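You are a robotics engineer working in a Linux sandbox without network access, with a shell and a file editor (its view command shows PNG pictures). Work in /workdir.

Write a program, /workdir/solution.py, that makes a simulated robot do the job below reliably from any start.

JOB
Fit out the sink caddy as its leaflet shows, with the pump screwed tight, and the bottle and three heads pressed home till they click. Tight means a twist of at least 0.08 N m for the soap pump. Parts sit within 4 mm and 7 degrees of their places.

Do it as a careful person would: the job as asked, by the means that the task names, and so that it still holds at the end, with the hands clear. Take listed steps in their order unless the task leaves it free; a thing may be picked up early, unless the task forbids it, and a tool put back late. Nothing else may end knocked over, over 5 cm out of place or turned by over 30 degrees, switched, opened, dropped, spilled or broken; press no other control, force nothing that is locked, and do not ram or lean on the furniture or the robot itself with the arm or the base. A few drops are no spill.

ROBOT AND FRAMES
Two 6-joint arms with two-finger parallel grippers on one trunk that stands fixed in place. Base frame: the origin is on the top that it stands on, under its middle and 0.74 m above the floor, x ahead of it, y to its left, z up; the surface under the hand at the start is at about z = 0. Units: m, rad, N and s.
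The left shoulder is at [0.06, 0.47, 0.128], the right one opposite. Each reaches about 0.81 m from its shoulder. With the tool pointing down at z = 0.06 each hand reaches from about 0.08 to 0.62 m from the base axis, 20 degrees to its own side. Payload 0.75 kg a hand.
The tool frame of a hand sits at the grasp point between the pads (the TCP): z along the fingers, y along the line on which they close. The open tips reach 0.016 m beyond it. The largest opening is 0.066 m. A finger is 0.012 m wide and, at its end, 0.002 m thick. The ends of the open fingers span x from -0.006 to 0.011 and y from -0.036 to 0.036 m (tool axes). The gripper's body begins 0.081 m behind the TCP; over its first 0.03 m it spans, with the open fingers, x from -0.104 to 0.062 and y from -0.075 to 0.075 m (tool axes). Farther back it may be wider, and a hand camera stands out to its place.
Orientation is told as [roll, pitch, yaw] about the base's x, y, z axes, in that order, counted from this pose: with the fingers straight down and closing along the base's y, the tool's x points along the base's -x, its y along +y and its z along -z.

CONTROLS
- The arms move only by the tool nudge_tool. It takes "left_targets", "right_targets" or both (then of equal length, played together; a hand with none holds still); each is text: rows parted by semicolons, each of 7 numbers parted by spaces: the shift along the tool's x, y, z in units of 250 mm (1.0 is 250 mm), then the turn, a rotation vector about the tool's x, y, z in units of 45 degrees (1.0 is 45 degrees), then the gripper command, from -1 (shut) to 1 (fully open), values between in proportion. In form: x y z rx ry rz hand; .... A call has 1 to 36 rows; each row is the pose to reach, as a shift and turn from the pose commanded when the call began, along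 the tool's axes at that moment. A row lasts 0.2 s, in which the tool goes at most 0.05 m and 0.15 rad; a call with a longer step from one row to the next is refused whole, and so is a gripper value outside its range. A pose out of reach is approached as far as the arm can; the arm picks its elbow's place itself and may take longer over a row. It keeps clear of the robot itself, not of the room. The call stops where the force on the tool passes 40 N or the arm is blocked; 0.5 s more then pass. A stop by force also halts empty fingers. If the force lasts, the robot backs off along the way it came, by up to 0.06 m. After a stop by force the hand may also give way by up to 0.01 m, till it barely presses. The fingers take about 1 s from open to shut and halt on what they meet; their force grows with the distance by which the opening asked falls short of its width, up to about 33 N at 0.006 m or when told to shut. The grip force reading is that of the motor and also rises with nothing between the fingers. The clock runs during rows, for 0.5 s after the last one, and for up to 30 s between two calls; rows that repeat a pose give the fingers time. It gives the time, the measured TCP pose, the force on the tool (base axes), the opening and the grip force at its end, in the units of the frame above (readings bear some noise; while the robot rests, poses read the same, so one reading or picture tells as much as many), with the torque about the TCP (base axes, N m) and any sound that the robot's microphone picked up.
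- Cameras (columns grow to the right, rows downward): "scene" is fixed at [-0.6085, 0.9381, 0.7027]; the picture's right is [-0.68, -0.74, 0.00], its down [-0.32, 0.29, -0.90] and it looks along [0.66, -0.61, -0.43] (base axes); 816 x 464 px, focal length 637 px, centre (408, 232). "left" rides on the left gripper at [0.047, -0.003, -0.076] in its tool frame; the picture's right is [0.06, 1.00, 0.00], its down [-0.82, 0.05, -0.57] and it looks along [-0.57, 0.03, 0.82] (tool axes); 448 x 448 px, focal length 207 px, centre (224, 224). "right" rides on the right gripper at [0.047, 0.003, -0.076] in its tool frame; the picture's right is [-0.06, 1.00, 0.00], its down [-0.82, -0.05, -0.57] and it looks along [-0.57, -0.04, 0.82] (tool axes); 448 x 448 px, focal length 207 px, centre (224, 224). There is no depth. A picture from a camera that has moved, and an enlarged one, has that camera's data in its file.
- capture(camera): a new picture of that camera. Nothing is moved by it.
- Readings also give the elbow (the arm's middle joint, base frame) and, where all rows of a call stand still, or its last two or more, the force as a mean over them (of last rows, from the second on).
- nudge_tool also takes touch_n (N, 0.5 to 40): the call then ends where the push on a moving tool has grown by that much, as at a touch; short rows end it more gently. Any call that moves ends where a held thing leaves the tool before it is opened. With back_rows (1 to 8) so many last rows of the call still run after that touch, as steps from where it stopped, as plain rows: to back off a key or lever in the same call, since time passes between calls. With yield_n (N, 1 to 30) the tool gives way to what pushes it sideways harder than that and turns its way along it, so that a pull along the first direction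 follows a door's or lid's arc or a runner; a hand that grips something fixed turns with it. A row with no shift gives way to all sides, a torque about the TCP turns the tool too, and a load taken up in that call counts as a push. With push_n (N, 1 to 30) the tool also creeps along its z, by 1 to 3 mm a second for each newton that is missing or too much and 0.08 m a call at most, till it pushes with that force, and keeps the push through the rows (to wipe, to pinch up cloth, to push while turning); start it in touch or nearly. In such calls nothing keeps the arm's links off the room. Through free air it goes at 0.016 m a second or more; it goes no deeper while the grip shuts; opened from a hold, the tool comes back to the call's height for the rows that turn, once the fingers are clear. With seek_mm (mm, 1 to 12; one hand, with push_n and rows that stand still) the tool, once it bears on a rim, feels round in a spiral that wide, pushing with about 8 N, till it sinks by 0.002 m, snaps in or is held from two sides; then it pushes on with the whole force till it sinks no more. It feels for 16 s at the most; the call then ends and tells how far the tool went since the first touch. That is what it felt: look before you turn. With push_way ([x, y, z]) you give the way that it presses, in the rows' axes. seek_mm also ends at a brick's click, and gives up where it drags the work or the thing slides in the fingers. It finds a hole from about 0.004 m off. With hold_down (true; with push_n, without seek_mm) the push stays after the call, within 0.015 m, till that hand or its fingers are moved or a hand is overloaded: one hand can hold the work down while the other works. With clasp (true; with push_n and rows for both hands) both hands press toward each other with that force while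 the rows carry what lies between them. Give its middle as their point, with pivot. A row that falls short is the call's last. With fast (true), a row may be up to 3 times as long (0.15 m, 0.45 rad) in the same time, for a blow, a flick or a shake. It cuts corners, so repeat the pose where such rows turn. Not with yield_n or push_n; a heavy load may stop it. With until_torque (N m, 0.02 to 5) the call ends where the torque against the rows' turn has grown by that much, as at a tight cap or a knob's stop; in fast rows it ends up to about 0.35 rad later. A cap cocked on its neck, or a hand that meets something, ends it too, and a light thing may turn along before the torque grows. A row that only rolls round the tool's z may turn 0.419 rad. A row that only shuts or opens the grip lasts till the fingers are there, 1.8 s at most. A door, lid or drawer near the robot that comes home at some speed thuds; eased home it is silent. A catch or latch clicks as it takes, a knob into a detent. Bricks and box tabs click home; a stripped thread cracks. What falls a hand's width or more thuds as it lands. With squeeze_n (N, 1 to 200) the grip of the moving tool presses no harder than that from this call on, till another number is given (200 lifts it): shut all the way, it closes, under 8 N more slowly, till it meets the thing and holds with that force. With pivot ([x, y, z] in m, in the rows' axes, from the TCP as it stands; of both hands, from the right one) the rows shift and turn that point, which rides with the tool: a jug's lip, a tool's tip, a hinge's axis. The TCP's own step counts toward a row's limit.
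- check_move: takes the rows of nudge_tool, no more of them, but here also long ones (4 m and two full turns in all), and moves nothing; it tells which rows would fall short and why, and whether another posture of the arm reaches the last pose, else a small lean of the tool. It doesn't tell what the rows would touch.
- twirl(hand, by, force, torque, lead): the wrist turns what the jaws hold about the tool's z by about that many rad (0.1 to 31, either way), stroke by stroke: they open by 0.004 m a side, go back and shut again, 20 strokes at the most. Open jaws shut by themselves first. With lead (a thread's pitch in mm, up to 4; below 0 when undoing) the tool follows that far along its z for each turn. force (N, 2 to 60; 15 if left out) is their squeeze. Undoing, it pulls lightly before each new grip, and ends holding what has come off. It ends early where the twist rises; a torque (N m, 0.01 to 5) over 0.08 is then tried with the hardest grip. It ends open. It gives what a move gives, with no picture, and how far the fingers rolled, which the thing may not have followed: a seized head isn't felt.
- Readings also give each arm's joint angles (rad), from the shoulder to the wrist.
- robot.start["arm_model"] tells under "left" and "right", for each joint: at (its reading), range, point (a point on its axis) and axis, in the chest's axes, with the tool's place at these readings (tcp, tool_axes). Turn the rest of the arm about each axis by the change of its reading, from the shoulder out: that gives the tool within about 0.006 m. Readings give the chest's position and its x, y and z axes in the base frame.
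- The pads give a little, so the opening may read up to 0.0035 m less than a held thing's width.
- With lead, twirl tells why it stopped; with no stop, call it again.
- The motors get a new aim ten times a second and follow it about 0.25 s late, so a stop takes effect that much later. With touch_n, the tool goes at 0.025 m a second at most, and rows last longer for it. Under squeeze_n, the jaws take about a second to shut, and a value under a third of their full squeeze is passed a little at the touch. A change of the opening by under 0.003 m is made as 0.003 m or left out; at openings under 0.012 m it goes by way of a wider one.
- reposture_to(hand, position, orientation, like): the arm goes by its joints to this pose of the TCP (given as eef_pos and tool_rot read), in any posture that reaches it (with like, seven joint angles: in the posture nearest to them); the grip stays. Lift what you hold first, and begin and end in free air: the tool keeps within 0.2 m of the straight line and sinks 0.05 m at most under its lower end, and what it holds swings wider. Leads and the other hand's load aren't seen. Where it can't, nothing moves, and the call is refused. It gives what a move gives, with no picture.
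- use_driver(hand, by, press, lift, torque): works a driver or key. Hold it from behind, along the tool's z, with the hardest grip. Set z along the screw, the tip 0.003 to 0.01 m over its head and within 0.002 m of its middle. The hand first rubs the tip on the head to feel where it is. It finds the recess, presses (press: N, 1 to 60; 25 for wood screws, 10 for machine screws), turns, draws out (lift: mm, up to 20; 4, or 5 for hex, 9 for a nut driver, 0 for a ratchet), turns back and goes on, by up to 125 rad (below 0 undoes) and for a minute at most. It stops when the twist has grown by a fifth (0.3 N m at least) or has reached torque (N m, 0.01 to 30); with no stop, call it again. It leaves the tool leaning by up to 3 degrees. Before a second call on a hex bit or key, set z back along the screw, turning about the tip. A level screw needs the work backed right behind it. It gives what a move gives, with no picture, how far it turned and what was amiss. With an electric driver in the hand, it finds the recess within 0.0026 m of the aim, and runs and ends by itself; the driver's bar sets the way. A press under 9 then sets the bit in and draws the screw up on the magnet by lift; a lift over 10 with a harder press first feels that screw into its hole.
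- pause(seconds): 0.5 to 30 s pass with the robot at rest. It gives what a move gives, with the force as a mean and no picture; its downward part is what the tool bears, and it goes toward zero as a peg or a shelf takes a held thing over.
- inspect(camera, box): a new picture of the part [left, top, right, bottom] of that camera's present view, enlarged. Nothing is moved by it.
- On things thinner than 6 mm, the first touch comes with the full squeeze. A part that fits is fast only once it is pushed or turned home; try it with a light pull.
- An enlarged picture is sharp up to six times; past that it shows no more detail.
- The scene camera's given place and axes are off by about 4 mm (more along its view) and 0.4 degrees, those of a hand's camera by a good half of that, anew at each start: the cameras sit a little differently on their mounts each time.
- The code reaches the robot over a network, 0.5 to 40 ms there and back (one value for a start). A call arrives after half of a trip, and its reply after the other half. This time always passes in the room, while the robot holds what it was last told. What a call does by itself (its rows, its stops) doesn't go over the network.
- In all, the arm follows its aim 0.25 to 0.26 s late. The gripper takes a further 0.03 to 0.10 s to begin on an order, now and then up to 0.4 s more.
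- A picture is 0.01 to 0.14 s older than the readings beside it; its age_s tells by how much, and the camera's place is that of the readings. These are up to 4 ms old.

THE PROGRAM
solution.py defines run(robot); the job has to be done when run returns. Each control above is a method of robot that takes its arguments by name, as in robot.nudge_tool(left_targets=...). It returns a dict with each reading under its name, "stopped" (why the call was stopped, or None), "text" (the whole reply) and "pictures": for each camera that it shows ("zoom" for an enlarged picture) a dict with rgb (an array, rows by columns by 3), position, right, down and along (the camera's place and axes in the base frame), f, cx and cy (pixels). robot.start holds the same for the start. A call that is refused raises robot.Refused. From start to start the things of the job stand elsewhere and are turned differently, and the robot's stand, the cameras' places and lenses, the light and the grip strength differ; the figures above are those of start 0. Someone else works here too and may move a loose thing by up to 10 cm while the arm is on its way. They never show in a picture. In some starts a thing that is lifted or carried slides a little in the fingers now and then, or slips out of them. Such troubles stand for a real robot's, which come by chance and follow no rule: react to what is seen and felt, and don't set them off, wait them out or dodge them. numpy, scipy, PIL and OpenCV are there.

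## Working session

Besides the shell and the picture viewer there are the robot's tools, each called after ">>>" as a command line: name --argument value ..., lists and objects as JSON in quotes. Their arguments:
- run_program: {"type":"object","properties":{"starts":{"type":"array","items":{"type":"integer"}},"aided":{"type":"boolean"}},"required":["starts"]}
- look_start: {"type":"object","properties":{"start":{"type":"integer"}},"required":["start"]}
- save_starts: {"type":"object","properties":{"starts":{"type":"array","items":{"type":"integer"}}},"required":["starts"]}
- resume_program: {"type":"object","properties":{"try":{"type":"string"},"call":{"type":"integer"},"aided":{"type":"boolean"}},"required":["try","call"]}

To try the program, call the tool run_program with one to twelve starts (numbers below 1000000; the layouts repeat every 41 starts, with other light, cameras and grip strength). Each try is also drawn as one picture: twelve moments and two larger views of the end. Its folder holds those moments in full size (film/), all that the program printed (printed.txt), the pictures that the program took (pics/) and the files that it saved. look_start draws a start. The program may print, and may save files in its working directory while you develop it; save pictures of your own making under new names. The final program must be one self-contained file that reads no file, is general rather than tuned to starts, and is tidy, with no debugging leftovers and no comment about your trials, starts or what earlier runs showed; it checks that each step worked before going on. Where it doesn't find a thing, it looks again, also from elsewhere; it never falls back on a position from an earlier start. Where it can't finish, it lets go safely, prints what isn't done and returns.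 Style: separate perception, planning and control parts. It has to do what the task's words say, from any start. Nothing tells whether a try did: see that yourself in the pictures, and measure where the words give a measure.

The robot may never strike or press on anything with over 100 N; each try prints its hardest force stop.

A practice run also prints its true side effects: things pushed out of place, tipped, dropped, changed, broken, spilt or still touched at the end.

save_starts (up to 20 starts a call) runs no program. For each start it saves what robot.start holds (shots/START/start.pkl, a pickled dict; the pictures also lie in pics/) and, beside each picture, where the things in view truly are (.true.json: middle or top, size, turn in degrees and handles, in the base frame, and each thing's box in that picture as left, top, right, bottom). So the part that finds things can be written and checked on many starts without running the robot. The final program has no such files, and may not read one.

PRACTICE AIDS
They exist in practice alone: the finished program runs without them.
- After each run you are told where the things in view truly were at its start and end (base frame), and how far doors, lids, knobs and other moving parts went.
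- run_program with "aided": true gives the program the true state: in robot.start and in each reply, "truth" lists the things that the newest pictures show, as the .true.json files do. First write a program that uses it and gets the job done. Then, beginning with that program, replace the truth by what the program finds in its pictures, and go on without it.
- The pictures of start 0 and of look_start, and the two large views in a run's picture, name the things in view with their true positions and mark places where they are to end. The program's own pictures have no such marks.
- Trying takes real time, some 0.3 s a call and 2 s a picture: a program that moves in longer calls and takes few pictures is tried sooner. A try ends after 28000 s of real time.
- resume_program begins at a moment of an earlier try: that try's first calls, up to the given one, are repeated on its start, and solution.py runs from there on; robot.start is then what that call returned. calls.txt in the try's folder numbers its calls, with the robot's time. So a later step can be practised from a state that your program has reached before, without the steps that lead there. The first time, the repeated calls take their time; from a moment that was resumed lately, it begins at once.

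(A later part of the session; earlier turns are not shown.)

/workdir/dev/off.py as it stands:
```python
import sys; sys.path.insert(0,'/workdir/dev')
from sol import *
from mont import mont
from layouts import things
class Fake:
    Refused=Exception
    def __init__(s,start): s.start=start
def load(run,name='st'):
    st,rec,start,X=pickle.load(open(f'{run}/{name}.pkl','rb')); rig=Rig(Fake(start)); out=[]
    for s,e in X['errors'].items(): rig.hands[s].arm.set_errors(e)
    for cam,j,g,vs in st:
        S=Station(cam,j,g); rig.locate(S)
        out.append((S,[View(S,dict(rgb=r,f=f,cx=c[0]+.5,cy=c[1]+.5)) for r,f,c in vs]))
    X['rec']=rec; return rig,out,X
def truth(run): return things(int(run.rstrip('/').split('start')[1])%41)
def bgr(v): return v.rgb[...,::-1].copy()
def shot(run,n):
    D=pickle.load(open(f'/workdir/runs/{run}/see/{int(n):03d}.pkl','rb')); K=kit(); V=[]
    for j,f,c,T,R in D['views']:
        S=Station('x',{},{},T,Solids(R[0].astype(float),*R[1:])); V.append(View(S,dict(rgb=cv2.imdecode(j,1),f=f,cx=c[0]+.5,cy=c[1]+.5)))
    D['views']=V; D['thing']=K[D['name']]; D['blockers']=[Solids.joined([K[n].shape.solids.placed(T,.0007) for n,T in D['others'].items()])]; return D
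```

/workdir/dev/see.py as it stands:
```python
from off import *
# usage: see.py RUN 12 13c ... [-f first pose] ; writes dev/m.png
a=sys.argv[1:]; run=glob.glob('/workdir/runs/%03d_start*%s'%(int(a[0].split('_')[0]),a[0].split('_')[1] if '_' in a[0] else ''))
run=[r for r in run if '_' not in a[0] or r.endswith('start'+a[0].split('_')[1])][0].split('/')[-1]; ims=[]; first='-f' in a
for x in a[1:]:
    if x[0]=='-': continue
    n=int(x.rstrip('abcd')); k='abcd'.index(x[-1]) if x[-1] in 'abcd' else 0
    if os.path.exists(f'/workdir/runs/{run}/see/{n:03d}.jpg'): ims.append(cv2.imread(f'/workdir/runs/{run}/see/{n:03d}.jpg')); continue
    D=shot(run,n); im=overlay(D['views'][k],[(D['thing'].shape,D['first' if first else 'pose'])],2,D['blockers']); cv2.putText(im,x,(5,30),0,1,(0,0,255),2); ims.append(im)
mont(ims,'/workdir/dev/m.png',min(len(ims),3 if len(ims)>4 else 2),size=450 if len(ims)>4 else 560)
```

```bash
cd /workdir && cat dev/src/10_shapes.py dev/src/15_parts.py dev/src/45_world.py
```

```text
# ======================================================================================
# The things of the job and the robot's own shape. A part's z is up when it is fitted.
# ======================================================================================

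RIM, FLOOR, OPEN = 42 * MM, 10, 66 * MM
NARROWEST = (-0.56, 0.56)
BOTTLE_X, SLOT_X, PAD_X, HOLE_X = -113, (-39.5, -4.5), (-57, -22, 13), (62, 118)


def pad_well():
    """The rim of the pads' well with the notches for the dividers."""
    line = ring(42, 50, 30, 3, count=16) + [-22, 0, 0]
    notches = np.array([[x + dx, y, 42] for x in SLOT_X[::-1]
                        for dx, y in ((2.3, 30), (2.3, 35), (-2.3, 35), (-2.3, 30))])
    return np.vstack([line[:4], notches, line[4:12], notches[::-1] * [1, -1, 1], line[12:]])


def handle(top):
    return Shape([loft((0, 9.8), (2.2, 12.85), (40.4, 12.85), (56, 8.4)), loft((56, 8.4), (top - 24, 8.4)),
                  loft((top - 24, 8.4), (top - 12, 10.95)), loft((top - 12, 5.4), (top - 3, 5.4), (top, 3.5))])


CADDY = Shape([loft((0, 150, 44, 12), (42, 150, 44, 12))],
              [ring(42, 27.5, 27.5, 3, count=16) + [BOTTLE_X, 0, 0], pad_well()]
              + [ring(42, 13.5) + [x, 0, 0] for x in HOLE_X])
BLOCK = Shape([loft((0, 75, 44, 6), (24, 75, 44, 6)), loft((24, 20), (68, 20), at=shift(50))],
              [ring(68, 4.5) + [50, 0, 0]])
LEAFLET = Shape([corners(*[(x, y, z) for x in (-210, 210) for y, z in ((-96, 2), (-93, 0), (49, 265), (52, 263))]),
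                 box((-210, 210), (-93, 96), (0, 2))])
DIVIDER = Shape([rounded(0, 56, 1.9, 34.4, 1.5, 1.5)])
BOTTLE = Shape([rounded(0, 81.8, 26.8, 26.8, 5, 5), loft((81.8, 11.9), (96, 11.9))], [ring(96, 9)])
PUMP = Shape([loft((0, 1), (3, 3), (62, 3)), loft((62, 17), (82, 17)), loft((82, 8), (92, 8)),
              loft((92, 4.6), (101, 4.6), (104, 2.5))])
PUMP_HEAD = Shape([loft((0, 12.9), (20.7, 12.9)), rounded(12, 19.5, 15, 4.9, 1.2, 1.2, at=shift(24.8))])
DISH_HANDLE, CUP_HANDLE = handle(107), handle(127)
DISH_HEAD = Shape([loft((0, 15.1), (20.6, 15.1)), loft((20.6, 20.7), (25.6, 20.7)),
                   loft((25.6, 18.6), (42.1, 20.8), (42.7, 20.64), (43.14, 20.2), (43.3, 19.6))])
CUP_HEAD = Shape([loft((0, 15), (17, 15)), loft((17, 17), (20.5, 20), (54, 20), (60, 14))])
PAD = Shape([rounded(-12.4, 12.4, 42.3, 27.6, 6.5, 6, at=shift(z=42.5) @ spin(1, np.pi / 2))])

FINGER = Shape([corners((-6, 0, 16.5), (6, 0, 16.5), (-6, 2, 16.5), (6, 2, 16.5), *[
    (x, y, z) for x, z in ((-25, -54), (27, -48), (-19, -70), (19, -70)) for y in (8, 26)])])
PALM = Shape([box((-19, 19), (-75, 75), (-95, -70)), box((-35, 25), (-20, 20), (-135, -95)),
              box((-30, 25), (-36, 36), (-200, -135)), box((38, 63), (-12, 12), (-91, -67)),
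              box((-112, -35), (-23, 23), (-138, -95))])


@dataclass(eq=False)
class Hold:
    """A way to grip a part: the tool's pose in the part's frame and the width between the pads."""
    tool: np.ndarray
    width: float
    cost: float = 0.0

    @property
    def gap(self):
        return min(self.width + 12 * MM, OPEN)


def holds(height, back, width, leans, headings=(0,), cost=0.0, aside=0):
    """Holds aimed at a point of the part's axis, or aside (mm) of it, leaning about the closing line
    by each of the leans (degrees) either way. back (mm) keeps the TCP short of that point."""
    return [Hold(spin(2, heading * DEG) @ shift(np.sign(lean) * aside * MM, 0, height * MM) @ spin(1, lean * DEG)
                 @ DOWNWARD @ shift(z=-back * MM), width * MM, cost)
            for heading in headings for lean in sorted({*leans, *(-a for a in leans)})]


def lying(height, side=0):
    """The rest of a part whose axis lies level at this height (mm)."""
    return shift(z=height * MM) @ spin(1, np.pi / 2) @ spin(2, side * DEG)


@dataclass(eq=False)
class Kind:
    """What is known about a sort of thing. turns: how often it looks the same in a full turn
    about its z. rests: its poses on a table; it may be set down in the first `stable` of them.
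    give: by how much the fingers may close in on it under their squeeze (N)."""
    shape: Shape
    turns: int = 1
    rests: tuple = (np.eye(4),)
    holds: list = ()
    stable: int = 1
    reversible: bool = False
    squeeze: float = 200
    give: float = 6 * MM

    @cached_property
    def symmetries(self):
        turned = spin(2, np.arange(self.turns) * 2 * np.pi / self.turns)
        over = shift(*self.shape.centre) @ spin(1, np.pi) @ shift(*-self.shape.centre)
        return np.concatenate([turned, turned @ over]) if self.reversible else turned

    def repeats(self, T):
        """How often it looks the same in a full turn about the vertical when it rests at T."""
        return self.turns if abs(T[2, 2]) > 0.9 else 1 + self.reversible


ROUND = 24
STANDING = np.eye(4)
LEANS = (0, 15, 30, 42, 54, 70, 90)


def handle_kind(shape, neck):
    return Kind(shape, ROUND, (STANDING, lying(12.85)), holds(neck, 0, 17, LEANS[:5]) + holds(neck - 6, 8, 17, LEANS[3:], cost=0.2))


KINDS = {
    "caddy": Kind(CADDY),
    "block": Kind(BLOCK),
    "leaflet": Kind(LEAFLET),
    "divider": Kind(DIVIDER, 2, (lying(1.9),),
                    holds(50, 8.5, 4, LEANS[:4], (90,)) + holds(28, 32, 4, (42, 54), (90,), 0.3)
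                    + holds(28, 28, 4, (70, 90), (90,), 0.3) + holds(49, 8.5, 4, (1, 15, 30, 42, 54), (90,), 0.2, 20),
                    stable=0),
    "bottle": Kind(BOTTLE, 4, (STANDING, lying(26.8)), holds(61, 3, 54, LEANS) + holds(41, 8, 54, (90,), cost=0.2)
                   + holds(22, 3, 54, (90, 110, 126), cost=0.3), stable=2),
    "pump": Kind(PUMP, ROUND, (lying(17),), holds(73, 9, 34, LEANS) + holds(51, 4, 6, (90, 115), cost=0.4)
                 + holds(91, 6, 16, (90,), cost=0.4)),
    "pump head": Kind(PUMP_HEAD, 1, (STANDING,), holds(14, 6, 26, LEANS[:4], (0, 25, 155, 180, 205, 335))),
    "dish handle": handle_kind(DISH_HANDLE, 73),
    "cup handle": handle_kind(CUP_HANDLE, 84),
    "dish head": Kind(DISH_HEAD, ROUND, (STANDING, lying(21)), holds(24, 6, 42, LEANS)),
    "cup head": Kind(CUP_HEAD, ROUND, (STANDING, lying(20)), holds(38, 3, 40, LEANS) + holds(32, 10, 40, (90,), cost=0.2)
                     + holds(8, 8, 30, (90, 110), cost=0.4), stable=2),
    "pad": Kind(PAD, 2, (STANDING, lying(12.4), lying(27.6, 90)), holds(68, 10, 55, (7, 22, *LEANS)) + holds(74, 10, 55, (0, 7, 15, 22), cost=0.2)
                + holds(42.5, 10, 55, (70, 90), cost=0.1) + holds(68, 6, 25, LEANS[3:], (90,), 0.5),
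                stable=2, reversible=True, squeeze=8, give=24 * MM),
}


@dataclass(eq=False)
class Thing:
    """A thing on the table. paints names, for each piece of its shape, the main colour and then
    lesser ones. A part has a seat: its pose on its parent once fitted; entry is how far above the
    seat it first meets anything. rider_of is the thing that it now stands in or on, and packed its
    pose in the packing block for as long as it is there. fast: it has clicked or is screwed tight."""
    name: str
    kind: Kind
    paints: tuple
    parent: "Thing" = None
    seat: np.ndarray = None
    entry: float = 0.0
    fastening: str = None
    pose: np.ndarray = None
    rider_of: "Thing" = None
    packed: np.ndarray = None
    fast: bool = False
    fitted: bool = False

    @property
    def shape(self):
        return self.kind.shape

    @property
    def depth(self):
        """How far it has to be lifted straight up to come free."""
        return 8 * MM + (self.entry if self.rider_of is self.parent else 20 * MM * bool(self.rider_of))


def kit():
    """The caddy, block and leaflet, then the parts in the leaflet's order."""
    things = {name: Thing(name, KINDS[name], (paint,)) for name, paint in (
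        ("caddy", "white black"), ("leaflet", "white tan black red pink orange yellow blue sky"), ("block", "tan white"))}

    def add(name, kind, paints, parent, x, z, entry, fastening=None):
        things[name] = Thing(name, KINDS[kind], tuple(paints.split(",")), things[parent],
                             shift(x * MM, 0, z * MM), entry * MM, fastening)

    for name, x, packed in zip(("first divider", "second divider"), SLOT_X, (0, -45)):
        add(name, "divider", "white", "caddy", x, FLOOR, 42 - FLOOR)
        things[name].packed = shift(packed * MM, 0, 4 * MM)
    add("bottle", "bottle", "orange white tan black, orange", "caddy", BOTTLE_X, FLOOR, 42 - FLOOR, "click")
    add("pump", "pump", "white, black, black, white", "bottle", 0, 21, 75, "screw")
    add("pump head", "pump head", "black", "pump", 0, 92, 12, "click")
    add("dish handle", "dish handle", "white", "caddy", HOLE_X[0], FLOOR, 42 - FLOOR)
    add("cup handle", "cup handle", "pink", "caddy", HOLE_X[1], FLOOR, 42 - FLOOR)
    add("dish head", "dish head", "white, white, sky white blue black", "dish handle", 0, 95, 12, "click")
    add("cup head", "cup head", "pink", "cup handle", 0, 115, 12, "click")
    for colour, x in zip(("blue", "yellow", "red"), PAD_X):
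        add(colour + " pad", "pad", colour + " white" + {"blue": " sky", "yellow": " tan", "red": ""}[colour],
            "caddy", x, FLOOR, 56)
    return things


# ======================================================================================
# Perception: the model of the table
# ======================================================================================

SEARCH_ORDER = ("leaflet", "block", "first divider", "second divider", "bottle", "blue pad", "yellow pad",
                "red pad", "cup head", "cup handle", "dish head", "pump", "dish handle", "pump head")


def levelled(T):
    return shift(*T[:2, 3]) @ spin(2, np.arctan2(T[1, 0], T[0, 0]))


def fit_rider(thing, T, views, blockers, reach):
    """Fits a thing that stands loosely in another."""
    guess = Guess(thing.shape, T, certainty(reach / 3, (2 * DEG, 2 * DEG, 2 * DEG)), thing.shape.centre * [1, 1, 0.3])
    fit([guess], views, narrowing(reach), blockers)
    return guess


class World:
    """Where the table ends and where each thing is; a thing in a hand or lost has no pose."""

    def __init__(self):
        self.things = kit()
        self.caddy, self.block = self.things["caddy"], self.things["block"]
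        self.parts = [thing for thing in self.things.values() if thing.parent]
        self.edges = None

    def present(self, *without):
        return [thing for thing in self.things.values() if thing.pose is not None and thing not in without]

    def loose(self):
        return [part for part in self.parts if part.pose is not None and part.rider_of is None]

    def layout(self, *without):
        return {thing: thing.pose for thing in self.present(*without)}

    def solids(self, *without):
        placed = [thing.shape.solids.placed(thing.pose, 0.7 * MM) for thing in self.present(*without)]
        return [Solids.joined(placed)] if placed else []

    def put(self, thing, T):
        """Notes a thing's new pose; what stands in it goes along."""
        for rider in self.present():
            if rider.rider_of is thing and thing.pose is not None:
                self.put(rider, T @ inverse(thing.pose) @ rider.pose)
        thing.pose = T

    def planned(self, part):
        """Where the parts before this one will be when its turn has come."""
        poses = {self.caddy: self.caddy.pose}
        for earlier in self.parts[:self.parts.index(part)]:
            poses[earlier] = poses[earlier.parent] @ earlier.seat
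        return poses

    def seat_of(self, part):
        """The part's pose when fitted: on its parent, and turned as the caddy is."""
        seat = part.parent.pose @ part.seat
        ahead = (inverse(seat) @ self.caddy.pose)[:2, 0]
        return seat @ spin(2, np.arctan2(ahead[1], ahead[0]))

    def misfit(self, part):
        """How far the part is off its seat: upward, sideways and in angle."""
        offs = inverse(self.seat_of(part)) @ part.pose @ part.kind.symmetries
        off = offs[np.argmax(np.trace(offs, axis1=1, axis2=2))]
        away = apply(off, part.shape.centre) - part.shape.centre
        angle = angle_between(off[:3, 2], UP) if part.kind.turns == ROUND else length(vector_of(off[:3, :3]))
        return away[2], length(away[:2]), angle

    def sits_right(self, part):
        """Whether the part is on its seat. What has clicked cannot be far off, however it looks."""
        height, aside, angle = self.misfit(part)
        slack = 1.0 if not part.fastening else 2.0 if part.fastening == "click" else 1.5
        return (part.fast or not part.fastening) and abs(height) < 2 * MM * slack \
            and aside < 3.2 * MM * slack and angle < 5.5 * DEG * slack

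    def refine(self, thing, views, blockers, reach):
        """A guess of the thing's pose near the known one."""
        return (fit_rider if thing.rider_of else refit)(thing, thing.pose, views, blockers, reach)

    def find_over_seat(self, part, views, blockers):
        """The best guess of a part that stands anywhere between its seat and its entry."""
        sunk = self.misfit(part)[0]
        best = fit_rider(part, part.pose, views, blockers, 5 * MM)
        for height in np.arange(0, part.entry + 4 * MM, 7 * MM):
            if best.support < 0.8:
                guess = fit_rider(part, raised(part.pose, height - sunk), views, blockers, 7 * MM)
                best = max(best, guess, key=lambda guess: guess.support)
        return best

    def confirm(self, thing, scan):
        """Whether the scan shows the thing about where it was; refines its pose."""
        views, blockers = scan.facing(apply(thing.pose, thing.shape.centre), 0), self.solids(thing)
        if thing.parent and thing.rider_of is thing.parent:
            guess = self.find_over_seat(thing, views, blockers)
        else:
            guess = self.refine(thing, views, blockers, 5 * MM)
        there = guess.support > 0.6 or guess.support > 0.45 and scan.likeness(thing, guess.pose) > 0.5
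        LOG("   confirm", thing.name, round(guess.support, 2), round(guess.seen, 2), round(scan.likeness(thing, guess.pose), 2))  #DEV
        if there:
            self.put(thing, guess.pose)
        return there

    def follow_caddy(self, scan, overviews):
        """Finds the caddy anew, near where it was."""
        last = self.caddy.pose
        yaws = np.arctan2(last[1, 0], last[0, 0]) + np.arange(-12, 13) * 4 * DEG
        matches = [match_caddy(views[0], last[:2, 3], (0.13, 0.13), yaws) for views in overviews]
        for merit, near in sorted(matches, key=lambda match: -match[0])[:5]:
            if merit > 0.05:
                self.put(self.caddy, near)
                if self.confirm(self.caddy, scan):
                    return
        self.put(self.caddy, last)
        raise Trouble("the caddy was not found again")

    def seek(self, thing, scan):
        """Looks for a thing in the packing block, if it came in it, and on the table."""
        thing.rider_of, thing.fast = None, False
        if thing.packed is not None and self.block.pose is not None:
            thing.pose, thing.rider_of = self.block.pose @ thing.packed, self.block
            if not self.confirm(thing, scan):
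                thing.pose = thing.rider_of = None
        if thing.pose is None:
            guess = scan.search(thing, self.edges, self.solids())
            thing.pose = guess.pose if guess else None
        if thing.pose is not None:
            scan.explain(thing.shape, thing.pose)
        LOG("   seek", thing.name, None if thing.pose is None else apply(thing.pose, thing.shape.centre) * 1e3)  #DEV

    def take_stock(self, overviews, held):
        """Confirms what was known and searches for the rest. Returns what was not found."""
        scan = Scan([view for group in overviews for view in group[1:]])
        self.edges = self.edges or scan.table_edges()
        scan.confine(self.edges)
        if not self.confirm(self.caddy, scan):
            self.follow_caddy(scan, overviews)
        loose = [thing for thing in map(self.things.get, SEARCH_ORDER) if not thing.fitted and thing not in held]
        lost = [thing for thing in loose if thing.pose is None or not self.confirm(thing, scan)]
        for thing in lost:
            thing.pose = None
        for thing in self.present():
            scan.explain(thing.shape, thing.pose)
        for thing in lost:
            self.seek(thing, scan)
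        return [thing for thing in lost if thing.pose is None]
```

```bash
cd /workdir && cat dev/src/70_control.py dev/src/20_kinematics.py
```

```text
# ======================================================================================
# Control: the two arms, their grippers and the cameras
# ======================================================================================

DEADBAND = np.array([0.8, 0.8, 1, 2, 2, 4]) * 1e-3
STIFFNESS = np.array([50, 285, 265, 25, 55, 15])


@dataclass
class Load:
    """A part in a hand: the hold by which it was taken and its pose in the tool frame."""
    part: Thing
    hold: Hold
    pose: np.ndarray
    gap: float


class Hand:
    """One arm with its gripper: its last readings and what it was last told (aim, as joint
    angles). adrift means that the robot has changed that command by itself."""

    def __init__(self, side, start):
        self.side, self.arm = side, Kinematics(side, start)
        self.opening = 1.0
        self.load = None
        self.aim = None
        self.adrift = False
        self.read(start)

    def read(self, reply):
        self.q = self.arm.joints(reply, self.side)
        self.gap = reply[self.side + "_finger_gap"]
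        self.force = np.array(reply.get(self.side + "_mean force", reply[self.side + "_wrist_force"]))

    @property
    def tool(self):
        return self.arm.tool(self.q)

    def holds(self):
        """Whether the fingers still stand about as they did when they took their load."""
        return self.load is not None and self.gap > 0.6 * self.load.gap


class Rig:
    """The robot's controls in terms of joint paths, true poses and views."""

    def __init__(self, robot):
        self.robot = robot
        self.hands = {side: Hand(side, robot.start) for side in SIDES}
        self.pictures = {name: (p["f"], np.array([p["cx"], p["cy"]]), np.array(p["rgb"].shape[1::-1]))
                         for name, p in robot.start["pictures"].items()}
        self.scene_pose = camera_pose(robot.start["pictures"]["scene"])
        self.clicked = False

    def other(self, hand):
        return self.hands[SIDES[1 - SIDES.index(hand.side)]]

    def call(self, control, **arguments):
        try:
            reply = getattr(self.robot, control)(**arguments)
        except self.robot.Refused as refusal:
            raise Trouble(f"{control} was refused: {refusal}") from None
        if "left_eef_pos" in reply:
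            for hand in self.hands.values():
                hand.read(reply)
        for sound in re.findall("snap|click|pop", str(reply.get("heard"))):
            self.clicked = sound != "pop"
        return reply

    def set_aim(self, hand, q):
        """Makes the arm's command known exactly by stating it anew."""
        T = hand.arm.told_tool(q)
        R = (T @ DOWNWARD)[:3, :3]
        angles = [np.arctan2(R[2, 1], R[2, 2]), -np.arcsin(R[2, 0]), np.arctan2(R[1, 0], R[0, 0])]
        self.call("reposture_to", hand=hand.side, position=T[:3, 3].tolist(),
                  orientation=[float(a) for a in angles], like=np.insert(q, 2, 0).tolist())
        hand.aim, hand.adrift = q, False

    def rows(self, hand, aims):
        """The rows for as many of the aims (joint angles) as one call can take."""
        steps = inverse(hand.arm.told_tool(hand.aim)) @ hand.arm.told_tool(aims[:36])
        turns = np.array([vector_of(T[:3, :3]) for T in steps])
        count = 1 + np.argmax(np.r_[length(turns[:-1]) > 2.4, True])
        return [" ".join(f"{value:.6f}" for value in (*(T[:3, 3] / 0.25), *(turn / (45 * DEG)), hand.opening))
                for T, turn in zip(steps[:count], turns)]

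    def send(self, hand, aims, **options):
        """Plays one row for each of the aims; returns the last reply."""
        while len(aims):
            rows = self.rows(hand, aims)
            reply = self.call("nudge_tool", **{hand.side + "_targets": "; ".join(rows)}, **options)
            if reply["stopped"] or any("out of reach" in key for key in reply):
                hand.aim, hand.adrift = hand.q, True
                raise Trouble(reply["stopped"] or "the arm fell short of a pose")
            hand.aim, aims = aims[len(rows) - 1], aims[len(rows):]
        MOVE(hand, reply)  #DEV
        return reply

    def check_reach(self, hand, T):
        q = hand.arm.reach(T[None], hand.q, 1.2)[0]
        rows = self.rows(hand, np.linspace(hand.aim, q - hand.arm.droop(q)[0], 8)[1:])
        if "fall short" in self.call("check_move", **{hand.side + "_targets": "; ".join(rows)})["text"]:
            raise OutOfReach("the arm cannot go all the way to the part")

    def grip(self, hand, gap, squeeze=200):
        hand.opening = 2 * gap / OPEN - 1
        self.send(hand, hand.aim[None], squeeze_n=squeeze)

    def slide(self, hand, *poses, speed=0.08):
        """Takes the tool straight to each of the poses in turn."""
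        way = []
        for start, end in zip((hand.tool, *poses), poses):
            twist = twist_between(start, end)
            shares = np.linspace(0, 1, int(length(twist[:3]) / (4 * MM) + length(twist[3:]) / 0.03) + 2)
            way += [nudged(start, share * twist) for share in shares]
        self.follow(hand, hand.arm.reach(np.array(way), hand.q), speed)

    def ease(self, hand, T, rounds=1, tolerance=0.6 * MM):
        """Corrects the command by the joints' misses, allowing for their friction, till the
        tool is at T. Returns the tool's miss."""
        q = hand.arm.reach(T[None], hand.q)[0]
        sag, lag = hand.arm.droop(q)
        for _ in range(rounds):
            distance = length(hand.tool[:3, 3] - T[:3, 3])
            miss = q - hand.q
            if distance < tolerance and np.abs(miss).max() < 0.012:
                break
            leaning = np.clip((hand.aim - hand.q + sag) / lag, -1, 1)
            change = (np.abs(miss) > DEADBAND) * (miss + 0.8 * lag * (np.sign(miss) - leaning))
            self.send(hand, np.linspace(hand.aim, hand.aim + change, int(distance / (6 * MM) + np.abs(miss).max() / 0.05) + 3)[1:])
        return hand.tool[:3, 3] - T[:3, 3]

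    def bear(self, hand, T, point, forces):
        """Aims the tool at T and, one row each, bears on the point with the forces (N)."""
        q = hand.arm.reach(T[None], hand.q)[0]
        sag, lag = hand.arm.droop(q)
        J = hand.arm.jacobian(q, point)
        sinking = np.clip(np.linalg.solve(J, [0, 0, -1, 0, 0, 0]), -1, 1)
        aims = q - sag + 0.6 * lag * sinking + forces @ J[:3] / STIFFNESS
        ramp = np.linspace(hand.aim, aims[0], int(np.abs(aims[0] - hand.aim).max() / 0.03) + 1, endpoint=False)[1:]
        self.send(hand, np.vstack([ramp, aims]))

    def follow(self, hand, path, speed=0.22, rest=1, **options):
        """Goes along a dense path of joint angles, easing in and out."""
        sag, lag = hand.arm.droop(path)
        ahead = np.zeros_like(path)
        for k in range(1, len(path)):
            ahead[k] = np.clip(ahead[k - 1] + (path[k] - path[k - 1]) / 0.01, -1, 1)
        aims = densely([hand.aim, *(path - sag + 0.8 * lag * ahead)[1:]], 0.05)
        tools = hand.arm.told_tool(aims)
        turns = length(np.diff(tools[:, :3, :3], axis=0).reshape(-1, 9)) / np.sqrt(2)
        rows = np.r_[0, np.cumsum(np.maximum.reduce([
            length(np.diff(tools[:, :3, 3], axis=0)) / (0.2 * speed), turns / min(0.135, 1.2 * speed),
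            np.abs(np.diff(aims, axis=0)).max(1) / 0.2]) + 1e-9)]
        count = int(rows[-1]) + 3
        pace = np.minimum(np.minimum(np.arange(count), np.arange(count)[::-1]) * 0.4 + 0.3, 1.0)
        while pace.sum() < rows[-1]:
            pace = np.insert(pace, count // 2, 1.0)
        at = np.r_[np.cumsum(pace) / pace.sum(), np.ones(rest)] * rows[-1]
        return self.send(hand, np.stack([np.interp(at, rows, column) for column in aims.T], -1), **options)

    def twirl(self, hand, **arguments):
        """Turns what is between the fingers; tells whether the twist rose to the torque."""
        reply = self.call("twirl", hand=hand.side, **arguments)
        hand.aim, hand.adrift = hand.q - hand.arm.droop(hand.q)[0], True
        hand.opening = min(2 * hand.gap / OPEN - 1, 1.0)
        return "rose to the torque" in (reply["stopped"] or "")

    def station(self, camera):
        station = Station(camera, {s: h.q for s, h in self.hands.items()}, {s: h.gap for s, h in self.hands.items()})
        self.locate(station)
        return station

    def locate(self, station):
        """Works out from the present calibration where the station's camera and the robot were."""
        arms = {side: hand.arm for side, hand in self.hands.items()}
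        arm = arms.get(station.camera)
        station.pose = arm.tool(station.joints[station.camera]) @ arm.mount if arm else self.scene_pose
        station.robot = Solids.joined([POLE.solids] + [
            arm_solids(arms[side], station.joints[side], station.gaps[side]) for side in SIDES])

    def picture(self, station, box=None):
        if box is None:
            return View(station, self.call("capture", camera=station.camera)["pictures"][station.camera])
        return View(station, self.call("inspect", camera=station.camera, box=[int(b) for b in box])["pictures"]["zoom"])

    def close_up(self, station, points):
        """An enlarged picture that holds the points, as far as the camera sees them."""
        focal, centre, size = self.pictures[station.camera]
        local = apply(inverse(station.pose), points)
        pixels = np.clip(centre + focal * local[:, :2] / np.maximum(local[:, 2:], 0.01), 0, size)
        low, high = pixels.min(0), pixels.max(0)
        span = size * np.clip(np.max((high - low + 10) / size), 1 / 6, 1)
        corner = np.clip((low + high - span) / 2, 0, size - span)
        return self.picture(station, np.r_[corner, corner + span])


HOVER = 80 * MM


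class Kinematics:
    """One arm's geometry: a waist, two links in an upright plane and a three-axis wrist.
    base, offsets and mount hold what calibration finds; they start out as the robot tells."""

    def __init__(self, side, start):
        model = start["arm_model"][side]
        points, angles = np.array(model["point"]), model["at"]
        self.sign = np.sign(model["axis"][0][2])
        self.limits = np.delete(model["range"], 2, axis=0).T
        self.shoulder = points[1] + start["chest position"]
        upper = points[3] - points[1]
        self.upper, self.fore = length(upper), length(points[5] - points[3])
        self.hand = length(np.array(model["tcp"]) - points[5])
        self.crook = np.arctan2(length(upper[:2]), upper[2]) - angles[1]
        self.told_base = pose(None, self.shoulder)
        self.told_mount = inverse(read_pose(start, side)) @ camera_pose(start["pictures"][side])
        self.set_errors(np.zeros(18))

    def set_errors(self, errors):
        self.errors = errors
        self.base, self.offsets = nudged(self.told_base, errors[:6]), errors[6:12]
        self.mount = nudged(self.told_mount, errors[12:])

    def chain(self, base, q):
        q, s = np.moveaxis(np.asarray(q), -1, 0), self.sign
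        upper = base @ spin(2, s * q[0]) @ spin(1, q[1] + self.crook)
        fore = upper @ shift(z=self.upper) @ spin(1, q[2] - self.crook)
        wrist = fore @ shift(z=self.fore) @ spin(2, s * q[3]) @ spin(1, q[4])
        return upper, fore, wrist, wrist @ spin(2, s * q[5]) @ shift(z=self.hand)

    def links(self, q):
        """True frames of upper arm, forearm, wrist and tool at these joint readings."""
        return self.chain(self.base, q + self.offsets)

    def tool(self, q):
        return self.links(q)[3]

    def told_tool(self, q):
        """The tool's pose as the robot itself reckons it."""
        return self.chain(self.told_base, q)[3]

    def axes(self, q):
        """The six joints' directions and a point on each."""
        upper, fore, wrist, tool = self.links(q)
        waist = self.sign * self.base[:3, 2] + np.zeros_like(tool[..., :3, 2])
        ways = [waist, upper[..., :3, 1], upper[..., :3, 1], self.sign * fore[..., :3, 2], wrist[..., :3, 1],
                self.sign * tool[..., :3, 2]]
        return np.stack(ways, -2), np.stack([T[..., :3, 3] for T in (upper, upper, fore, fore, wrist, wrist)], -2)

    def jacobian(self, q, point=None):
        ways, origins = self.axes(q)
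        point = self.tool(q)[:3, 3] if point is None else point
        return np.vstack([np.cross(ways, point - origins).T, ways.T])

    def droop(self, q):
        """How far each joint sags off its command, and how far friction lets it lag either way."""
        upper, fore, _, tool = self.links(q)
        ways, origins = self.axes(q)
        masses = ((0.8, apply(upper, 0.2 * UP), 2), (0.75, apply(fore, 0.17 * UP), 3),
                  (0.9, apply(tool, [-0.012, 0, -0.12]), 6))
        torque = sum(np.sum(ways * np.cross(point[..., None, :] - origins, -9.81 * mass * UP), -1)
                     * (np.arange(6) < borne) for mass, point, borne in masses)
        return (torque * [0, 2.5, 2.2, 13, 5, 0] * 1e-3,
                (np.abs(torque) * [0, 1.3, 1.8, 0, 0, 0] + [2.2, 3.0, 0.6, 3.5, 3.5, 3.0]) * 1e-3)

    def solve(self, T):
        """Joint readings that truly bring the tool to T (a pose or a stack), and how much room
        (rad) is left to the nearest limit or singular posture; negative if out of reach."""
        T = inverse(self.base) @ T
        wrist = T[..., :3, 3] - self.hand * T[..., :3, 2]
        heading = np.arctan2(wrist[..., 1], wrist[..., 0])
        cosine = (length(wrist) ** 2 - self.upper ** 2 - self.fore ** 2) / (2 * self.upper * self.fore)
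        bend = np.arccos(np.clip(cosine, -1, 1))
        out = length(wrist[..., :2])
        lean = np.arctan2(out, wrist[..., 2]) \
            - np.arctan2(self.fore * np.sin(bend), self.upper + self.fore * np.cos(bend))
        M = spin(1, -lean - bend) @ spin(2, -heading) @ T
        s = self.sign
        q = np.stack([s * heading, lean - self.crook, bend + self.crook,
                      s * np.arctan2(M[..., 1, 2], M[..., 0, 2]), np.arccos(np.clip(M[..., 2, 2], -1, 1)),
                      s * np.arctan2(M[..., 2, 1], -M[..., 2, 0])], -1) - self.offsets
        room = np.minimum(q - self.limits[0], self.limits[1] - q).min(-1)
        awkward = np.minimum.reduce([bend - 0.2, q[..., 4] - 0.25, 2.3 - np.abs(q[..., 3]),
                                     2.0 - np.abs(heading), 5 * (out - 0.12), lean + 0.45])
        return q, np.minimum(room, awkward)

    def within_reach(self, tool, pivot, most):
        """The tool (a pose or a stack), leaned about the pivot by up to most (rad) where the arm
        would otherwise be stretched."""
        wrist = tool[..., :3, 3] - self.hand * tool[..., :3, 2]
        out = wrist - self.base[:3, 3]
        axis = np.cross(unit(out), wrist - pivot)
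        lean = np.clip((length(out) - 0.988 * (self.upper + self.fore)) / (length(axis) + 1e-6), 0, most)
        leaned = tool.copy()
        if np.any(lean):
            leaned[..., :3, 3] -= pivot
            leaned[..., :3, :] = Rotation.from_rotvec(unit(axis) * lean[..., None]).as_matrix() @ leaned[..., :3, :]
            leaned[..., :3, 3] += pivot
        return leaned

    def backed(self, tool, distance, upward):
        """The tool drawn back along its own z (upward = 0), straight up (1) or in between."""
        moved = tool.copy()
        moved[..., :3, 3] += distance * unit(upward * UP - (1 - upward) * tool[..., :3, 2])
        return self.within_reach(moved, moved[..., :3, 3], 0.3 * distance / HOVER)

    def reach(self, poses, near=None, step=0.6):
        """Joint readings for a stack of poses that are to be passed in turn, starting from near."""
        q, room = self.solve(poses)
        if room.min() < -0.03 or np.abs(np.diff(q, axis=0, prepend=q[:1] if near is None else near[None])).max() > step:
            raise Trouble("a pose is out of the arm's reach")
        return q

    def joints(self, reading, side):
        """The joint readings, refined with the finer reading of the tool's pose."""
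        q = np.delete(reading[side + "_joint angles"], 2)
        miss = twist_between(self.told_tool(q), read_pose(reading, side))
        weights = np.array([1e4, 1e4, 1e4, 2e3, 2e3, 2e3])
        J = self.jacobian(q) * weights[:, None]
        return q + np.linalg.solve(J.T @ J + np.eye(6) * 3e5, J.T @ (miss * weights))


def read_pose(reading, side):
    roll, pitch, yaw = reading[side + "_tool_rot"]
    return shift(*reading[side + "_eef_pos"]) @ spin(2, yaw) @ spin(1, pitch) @ spin(0, roll) @ DOWNWARD


def camera_pose(picture):
    u, _, v = np.linalg.svd(np.c_[picture["right"], picture["down"], picture["along"]])
    return pose(u @ v, picture["position"])


def finger_poses(tool, gap):
    """Frames of both fingers; the second is the mirror image of the first."""
    return tool @ shift(y=gap / 2), tool @ np.diag([1.0, -1, 1, 1]) @ shift(y=gap / 2)


UPPER_ARM = Shape([corners(*[(x, y, z) for x, z in ((-30, 0), (30, 0), (-85, 320), (25, 335)) for y in (-35, 35)])])
FOREARM = Shape([box((-28, 28), (-35, 35), (-30, 325))])
FOOT = Shape([loft((-128, 110), (-118, 110)), loft((-118, 72), (-70, 72)), loft((-70, 55), (30, 55)),
              box((-200, -40), (-120, 120), (-128, -50))])
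FOOT_GUARD = Shape([*FOOT.pieces, loft((-128, 103), (-41, 103))])
POLE = Shape([loft((0, 56), (30, 56), (95, 45)), corners(*[(x + dx, y, z) for x, z in ((0, 90), (-190, 650))
                                                 for dx in (-25, 25) for y in (-25, 25)])])


def arm_solids(kinematics, q, gap):
    """What one arm hides from the cameras."""
    upper, fore, _, tool = kinematics.links(q)
    groups = [FINGER.solids.placed(T, 0.7 * MM) for T in finger_poses(tool, gap)]
    groups += [shape.solids.placed(T, 2 * MM) for shape, T in
               ((PALM, tool), (UPPER_ARM, upper), (FOREARM, fore), (FOOT, kinematics.base))]
    return Solids.joined(groups)
```

```bash
cd /workdir && rm -f dev/m.png && python3 dev/see.py 036 3 4 5 6 7 8 && cat dev/devtools.py | head -120
```

```text
# ---- dev only ----
import pickle, time, os, sys, glob, json
np.set_printoptions(suppress=True, precision=2, linewidth=200)


class Log:
    def __init__(s, robot):
        s.robot = robot; s.start = robot.start; s.Refused = robot.Refused; s.n = 0; s.log = []; s.keep('start', {}, robot.start, 0)

    def keep(s, name, kw, r, dt):
        r = dict(r); r['pictures'] = {c: {k: v for k, v in p.items() if k != 'rgb'} for c, p in r.get('pictures', {}).items()}
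        s.log.append((s.n, name, kw, r, dt))

    def __getattr__(s, name):
        def f(**kw):
            t = time.time(); r = getattr(s.robot, name)(**kw); s.n += 1; s.keep(name, kw, r, time.time() - t); return r
        return f

    def save(s):
        pickle.dump(s.log, open('log.pkl', 'wb'))


def overlay(view, items, scale=2, blockers=(), robot=False, crop=None):
    im = cv2.resize(view.rgb[..., ::-1], None, fx=scale, fy=scale, interpolation=cv2.INTER_CUBIC)
    for k, (shape, T) in enumerate(items):
        pts = apply(T, shape.outline(T, view.eye, max(1 * MM, 5 / scale * view.pixel_size(T[:3, 3])))[0])
        if not len(pts): continue
        seen = view.shows(pts, blockers) if not robot else np.ones(len(pts), bool)
        for u, s in zip(view.project(pts)[0], seen):
            if view.holds(u, 0): cv2.circle(im, tuple(((u + .5) * scale * 16 - 8).astype(int)), 14, (0, 0, 255) if s else (255, 128, 0), -1, cv2.LINE_AA, 4)
    return im


REC = []; KEPT = []


def dump(rig, groups, name='st.pkl', **extra):
    st = [(v[0].station.camera, v[0].station.joints, v[0].station.gaps, [(w.rgb, w.focal, w.centre) for w in v]) for v in groups]
    pickle.dump((st, REC, rig.robot.start, dict(errors={s: h.arm.errors for s, h in rig.hands.items()}, **extra)), open(name, 'wb'))


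def true_poses(TT, colours=None):
    """poses of the kit from a truth list (dev only)"""
    P = {}; pads = 0; divs = 0
    for t in TT:
        n = t['name']; c = np.array(t['centre']); Y = spin(2, t['yaw'] * DEG)
        name = {'sink caddy': 'caddy', 'packing block': 'block', 'caddy leaflet': 'leaflet', 'dish soap bottle': 'bottle', 'soap pump': 'pump', 'pump head': 'pump head', 'dish brush handle': 'dish handle', 'cup brush handle': 'cup handle', 'dish brush head': 'dish head', 'cup brush head': 'cup head'}.get(n)
        if n == 'washing-up pad': name = ('blue', 'yellow', 'red')[pads] + ' pad'; pads += 1
        if n == 'caddy divider': name = ('first', 'second')[divs] + ' divider'; divs += 1
        K = KINDS[name.split()[-1] if name.endswith(('pad', 'divider')) else name]
        R = Y @ (spin(2, TRUE_TURN.get(name.split()[-1] if 'pad' in name else name, 0) * DEG) @ (lying(0) if t['tilt'] > 45 else np.eye(4)))
        R[:3, 3] = c - apply(R, K.shape.centre); P[name] = R
    return P


TRUE_TURN = {'pump': 180, 'bottle': 0, 'cup head': 180}


SHOTS = [0]


def LOG(*a):
    with open('log.txt', 'a') as f: print(*a, file=f)


def SHOW(name, guess, views, ex):
    SHOTS[0] += 1; d = twist_between(guess.first, guess.frame)
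    LOG('  [%d] %s sup %.2f seen %.0f moved %s mm %s deg' % (SHOTS[0], name, guess.support, guess.seen * 1e3, (d[:3] * 1e3).round(1), (d[3:] / DEG).round(1)))
    os.makedirs('see', exist_ok=True); W = ex.world; flat = lambda S: (S.planes.astype('f4'), S.sizes, S.centres, S.radii)
    thing = next(t for t in W.things.values() if name.startswith(t.name) and t.shape is guess.shape)
    pickle.dump(dict(name=thing.name, first=guess.first @ shift(*-guess.pivot), pose=guess.pose, prior=guess.prior, pivot=guess.pivot,
                     views=[(cv2.imencode('.jpg', v.rgb, [1, 97])[1], v.focal, v.centre, v.station.pose, flat(v.station.robot)) for v in views],
                     others={t.name: t.pose for t in W.present(thing)}, tools=[h.tool for h in ex.hands]), open('see/%03d.pkl' % SHOTS[0], 'wb'))


def SNAP(ex, hand, tag):
    SHOTS[0] += 1; os.makedirs('see', exist_ok=True); LOG('  [%d] snap %s' % (SHOTS[0], tag))
    p = apply(hand.tool, 0.03 * UP) + 0.07 * np.vstack([np.eye(3), -np.eye(3)])
    cv2.imwrite('see/%03d.jpg' % SHOTS[0], np.vstack([cv2.resize(ex.rig.close_up(ex.rig.station('scene'), p).rgb[..., ::-1], (788, 448)), np.pad(ex.rig.picture(ex.rig.station(hand.side)).rgb[..., ::-1], ((0, 0), (0, 340), (0, 0)))]))


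class Counted:
    def __init__(s, robot, n=0, start=None):
        s.robot = robot; s.start = start or robot.start; s.Refused = robot.Refused; s.n = n; s.last = robot.start; s.keys = set(s.start) | {'text', 'stopped', 'left_mean force', 'right_mean force'}

    def __getattr__(s, name):
        def f(**kw):
            s.n += 1; r = getattr(s.robot, name)(**kw)
            if 'left_eef_pos' in r: s.last = r
            new = {k: v for k, v in r.items() if k not in s.keys and not any(w in k for w in ('truth', 'times;', 'allow a turn', 'taken', 'so far'))}
            if r['stopped'] or new: LOG('   call', s.n, name, r['stopped'], new)
            return r
        return f


def checkpoint(ex, tag):
    R = ex.rig.robot; W = ex.world
    S = dict(n=R.n, start=R.start, edges=W.edges, surveys=ex.surveys, things={n: (t.pose, t.rider_of and t.rider_of.name, t.packed, t.fitted, t.fast) for n, t in W.things.items()},
             hands={h.side: (h.arm.errors, h.q, h.gap, h.aim, h.opening, h.adrift, h.load and (h.load.part.name, (h.load.hold.tool, h.load.hold.width), h.load.pose, h.load.gap)) for h in ex.hands})
    pickle.dump(S, open('cp_%d.pkl' % R.n, 'wb')); LOG('CHECKPOINT', tag, R.n, 't', R.last['t'], 'cpu %.0f' % time.process_time())


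def restore(robot, cls):
    """dev/resume.txt holds the checkpoint file to go on from"""
    if robot.start['t'] < 1: return cls(Counted(robot)), False
    S = pickle.load(open('/workdir/' + open('/workdir/dev/resume.txt').read().strip(), 'rb')); ex = cls(Counted(robot, S['n'], S['start'])); load_state(ex, S); return ex, True


def load_state(ex, S):
    W = ex.world; W.edges = S['edges']; ex.surveys = S.get('surveys', 1)
    for n, (T, r, *more) in S['things'].items():
        t = W.things[n]; t.pose = T; t.rider_of = r and W.things[r]
        if more: t.packed, t.fitted, t.fast = (more + [False])[:3]
        else: t.fitted = bool(t.parent) and t.rider_of is t.parent
    for h in ex.hands:
        e, h.q, h.gap, h.aim, h.opening, h.adrift, l = S['hands'][h.side]; h.arm.set_errors(e)
        h.load = l and Load(W.things[l[0]], next((k for k in W.things[l[0]].kind.holds if np.allclose(k.tool, l[1][0])), Hold(*l[1])), l[2], l[3])
    ex.remap()
```

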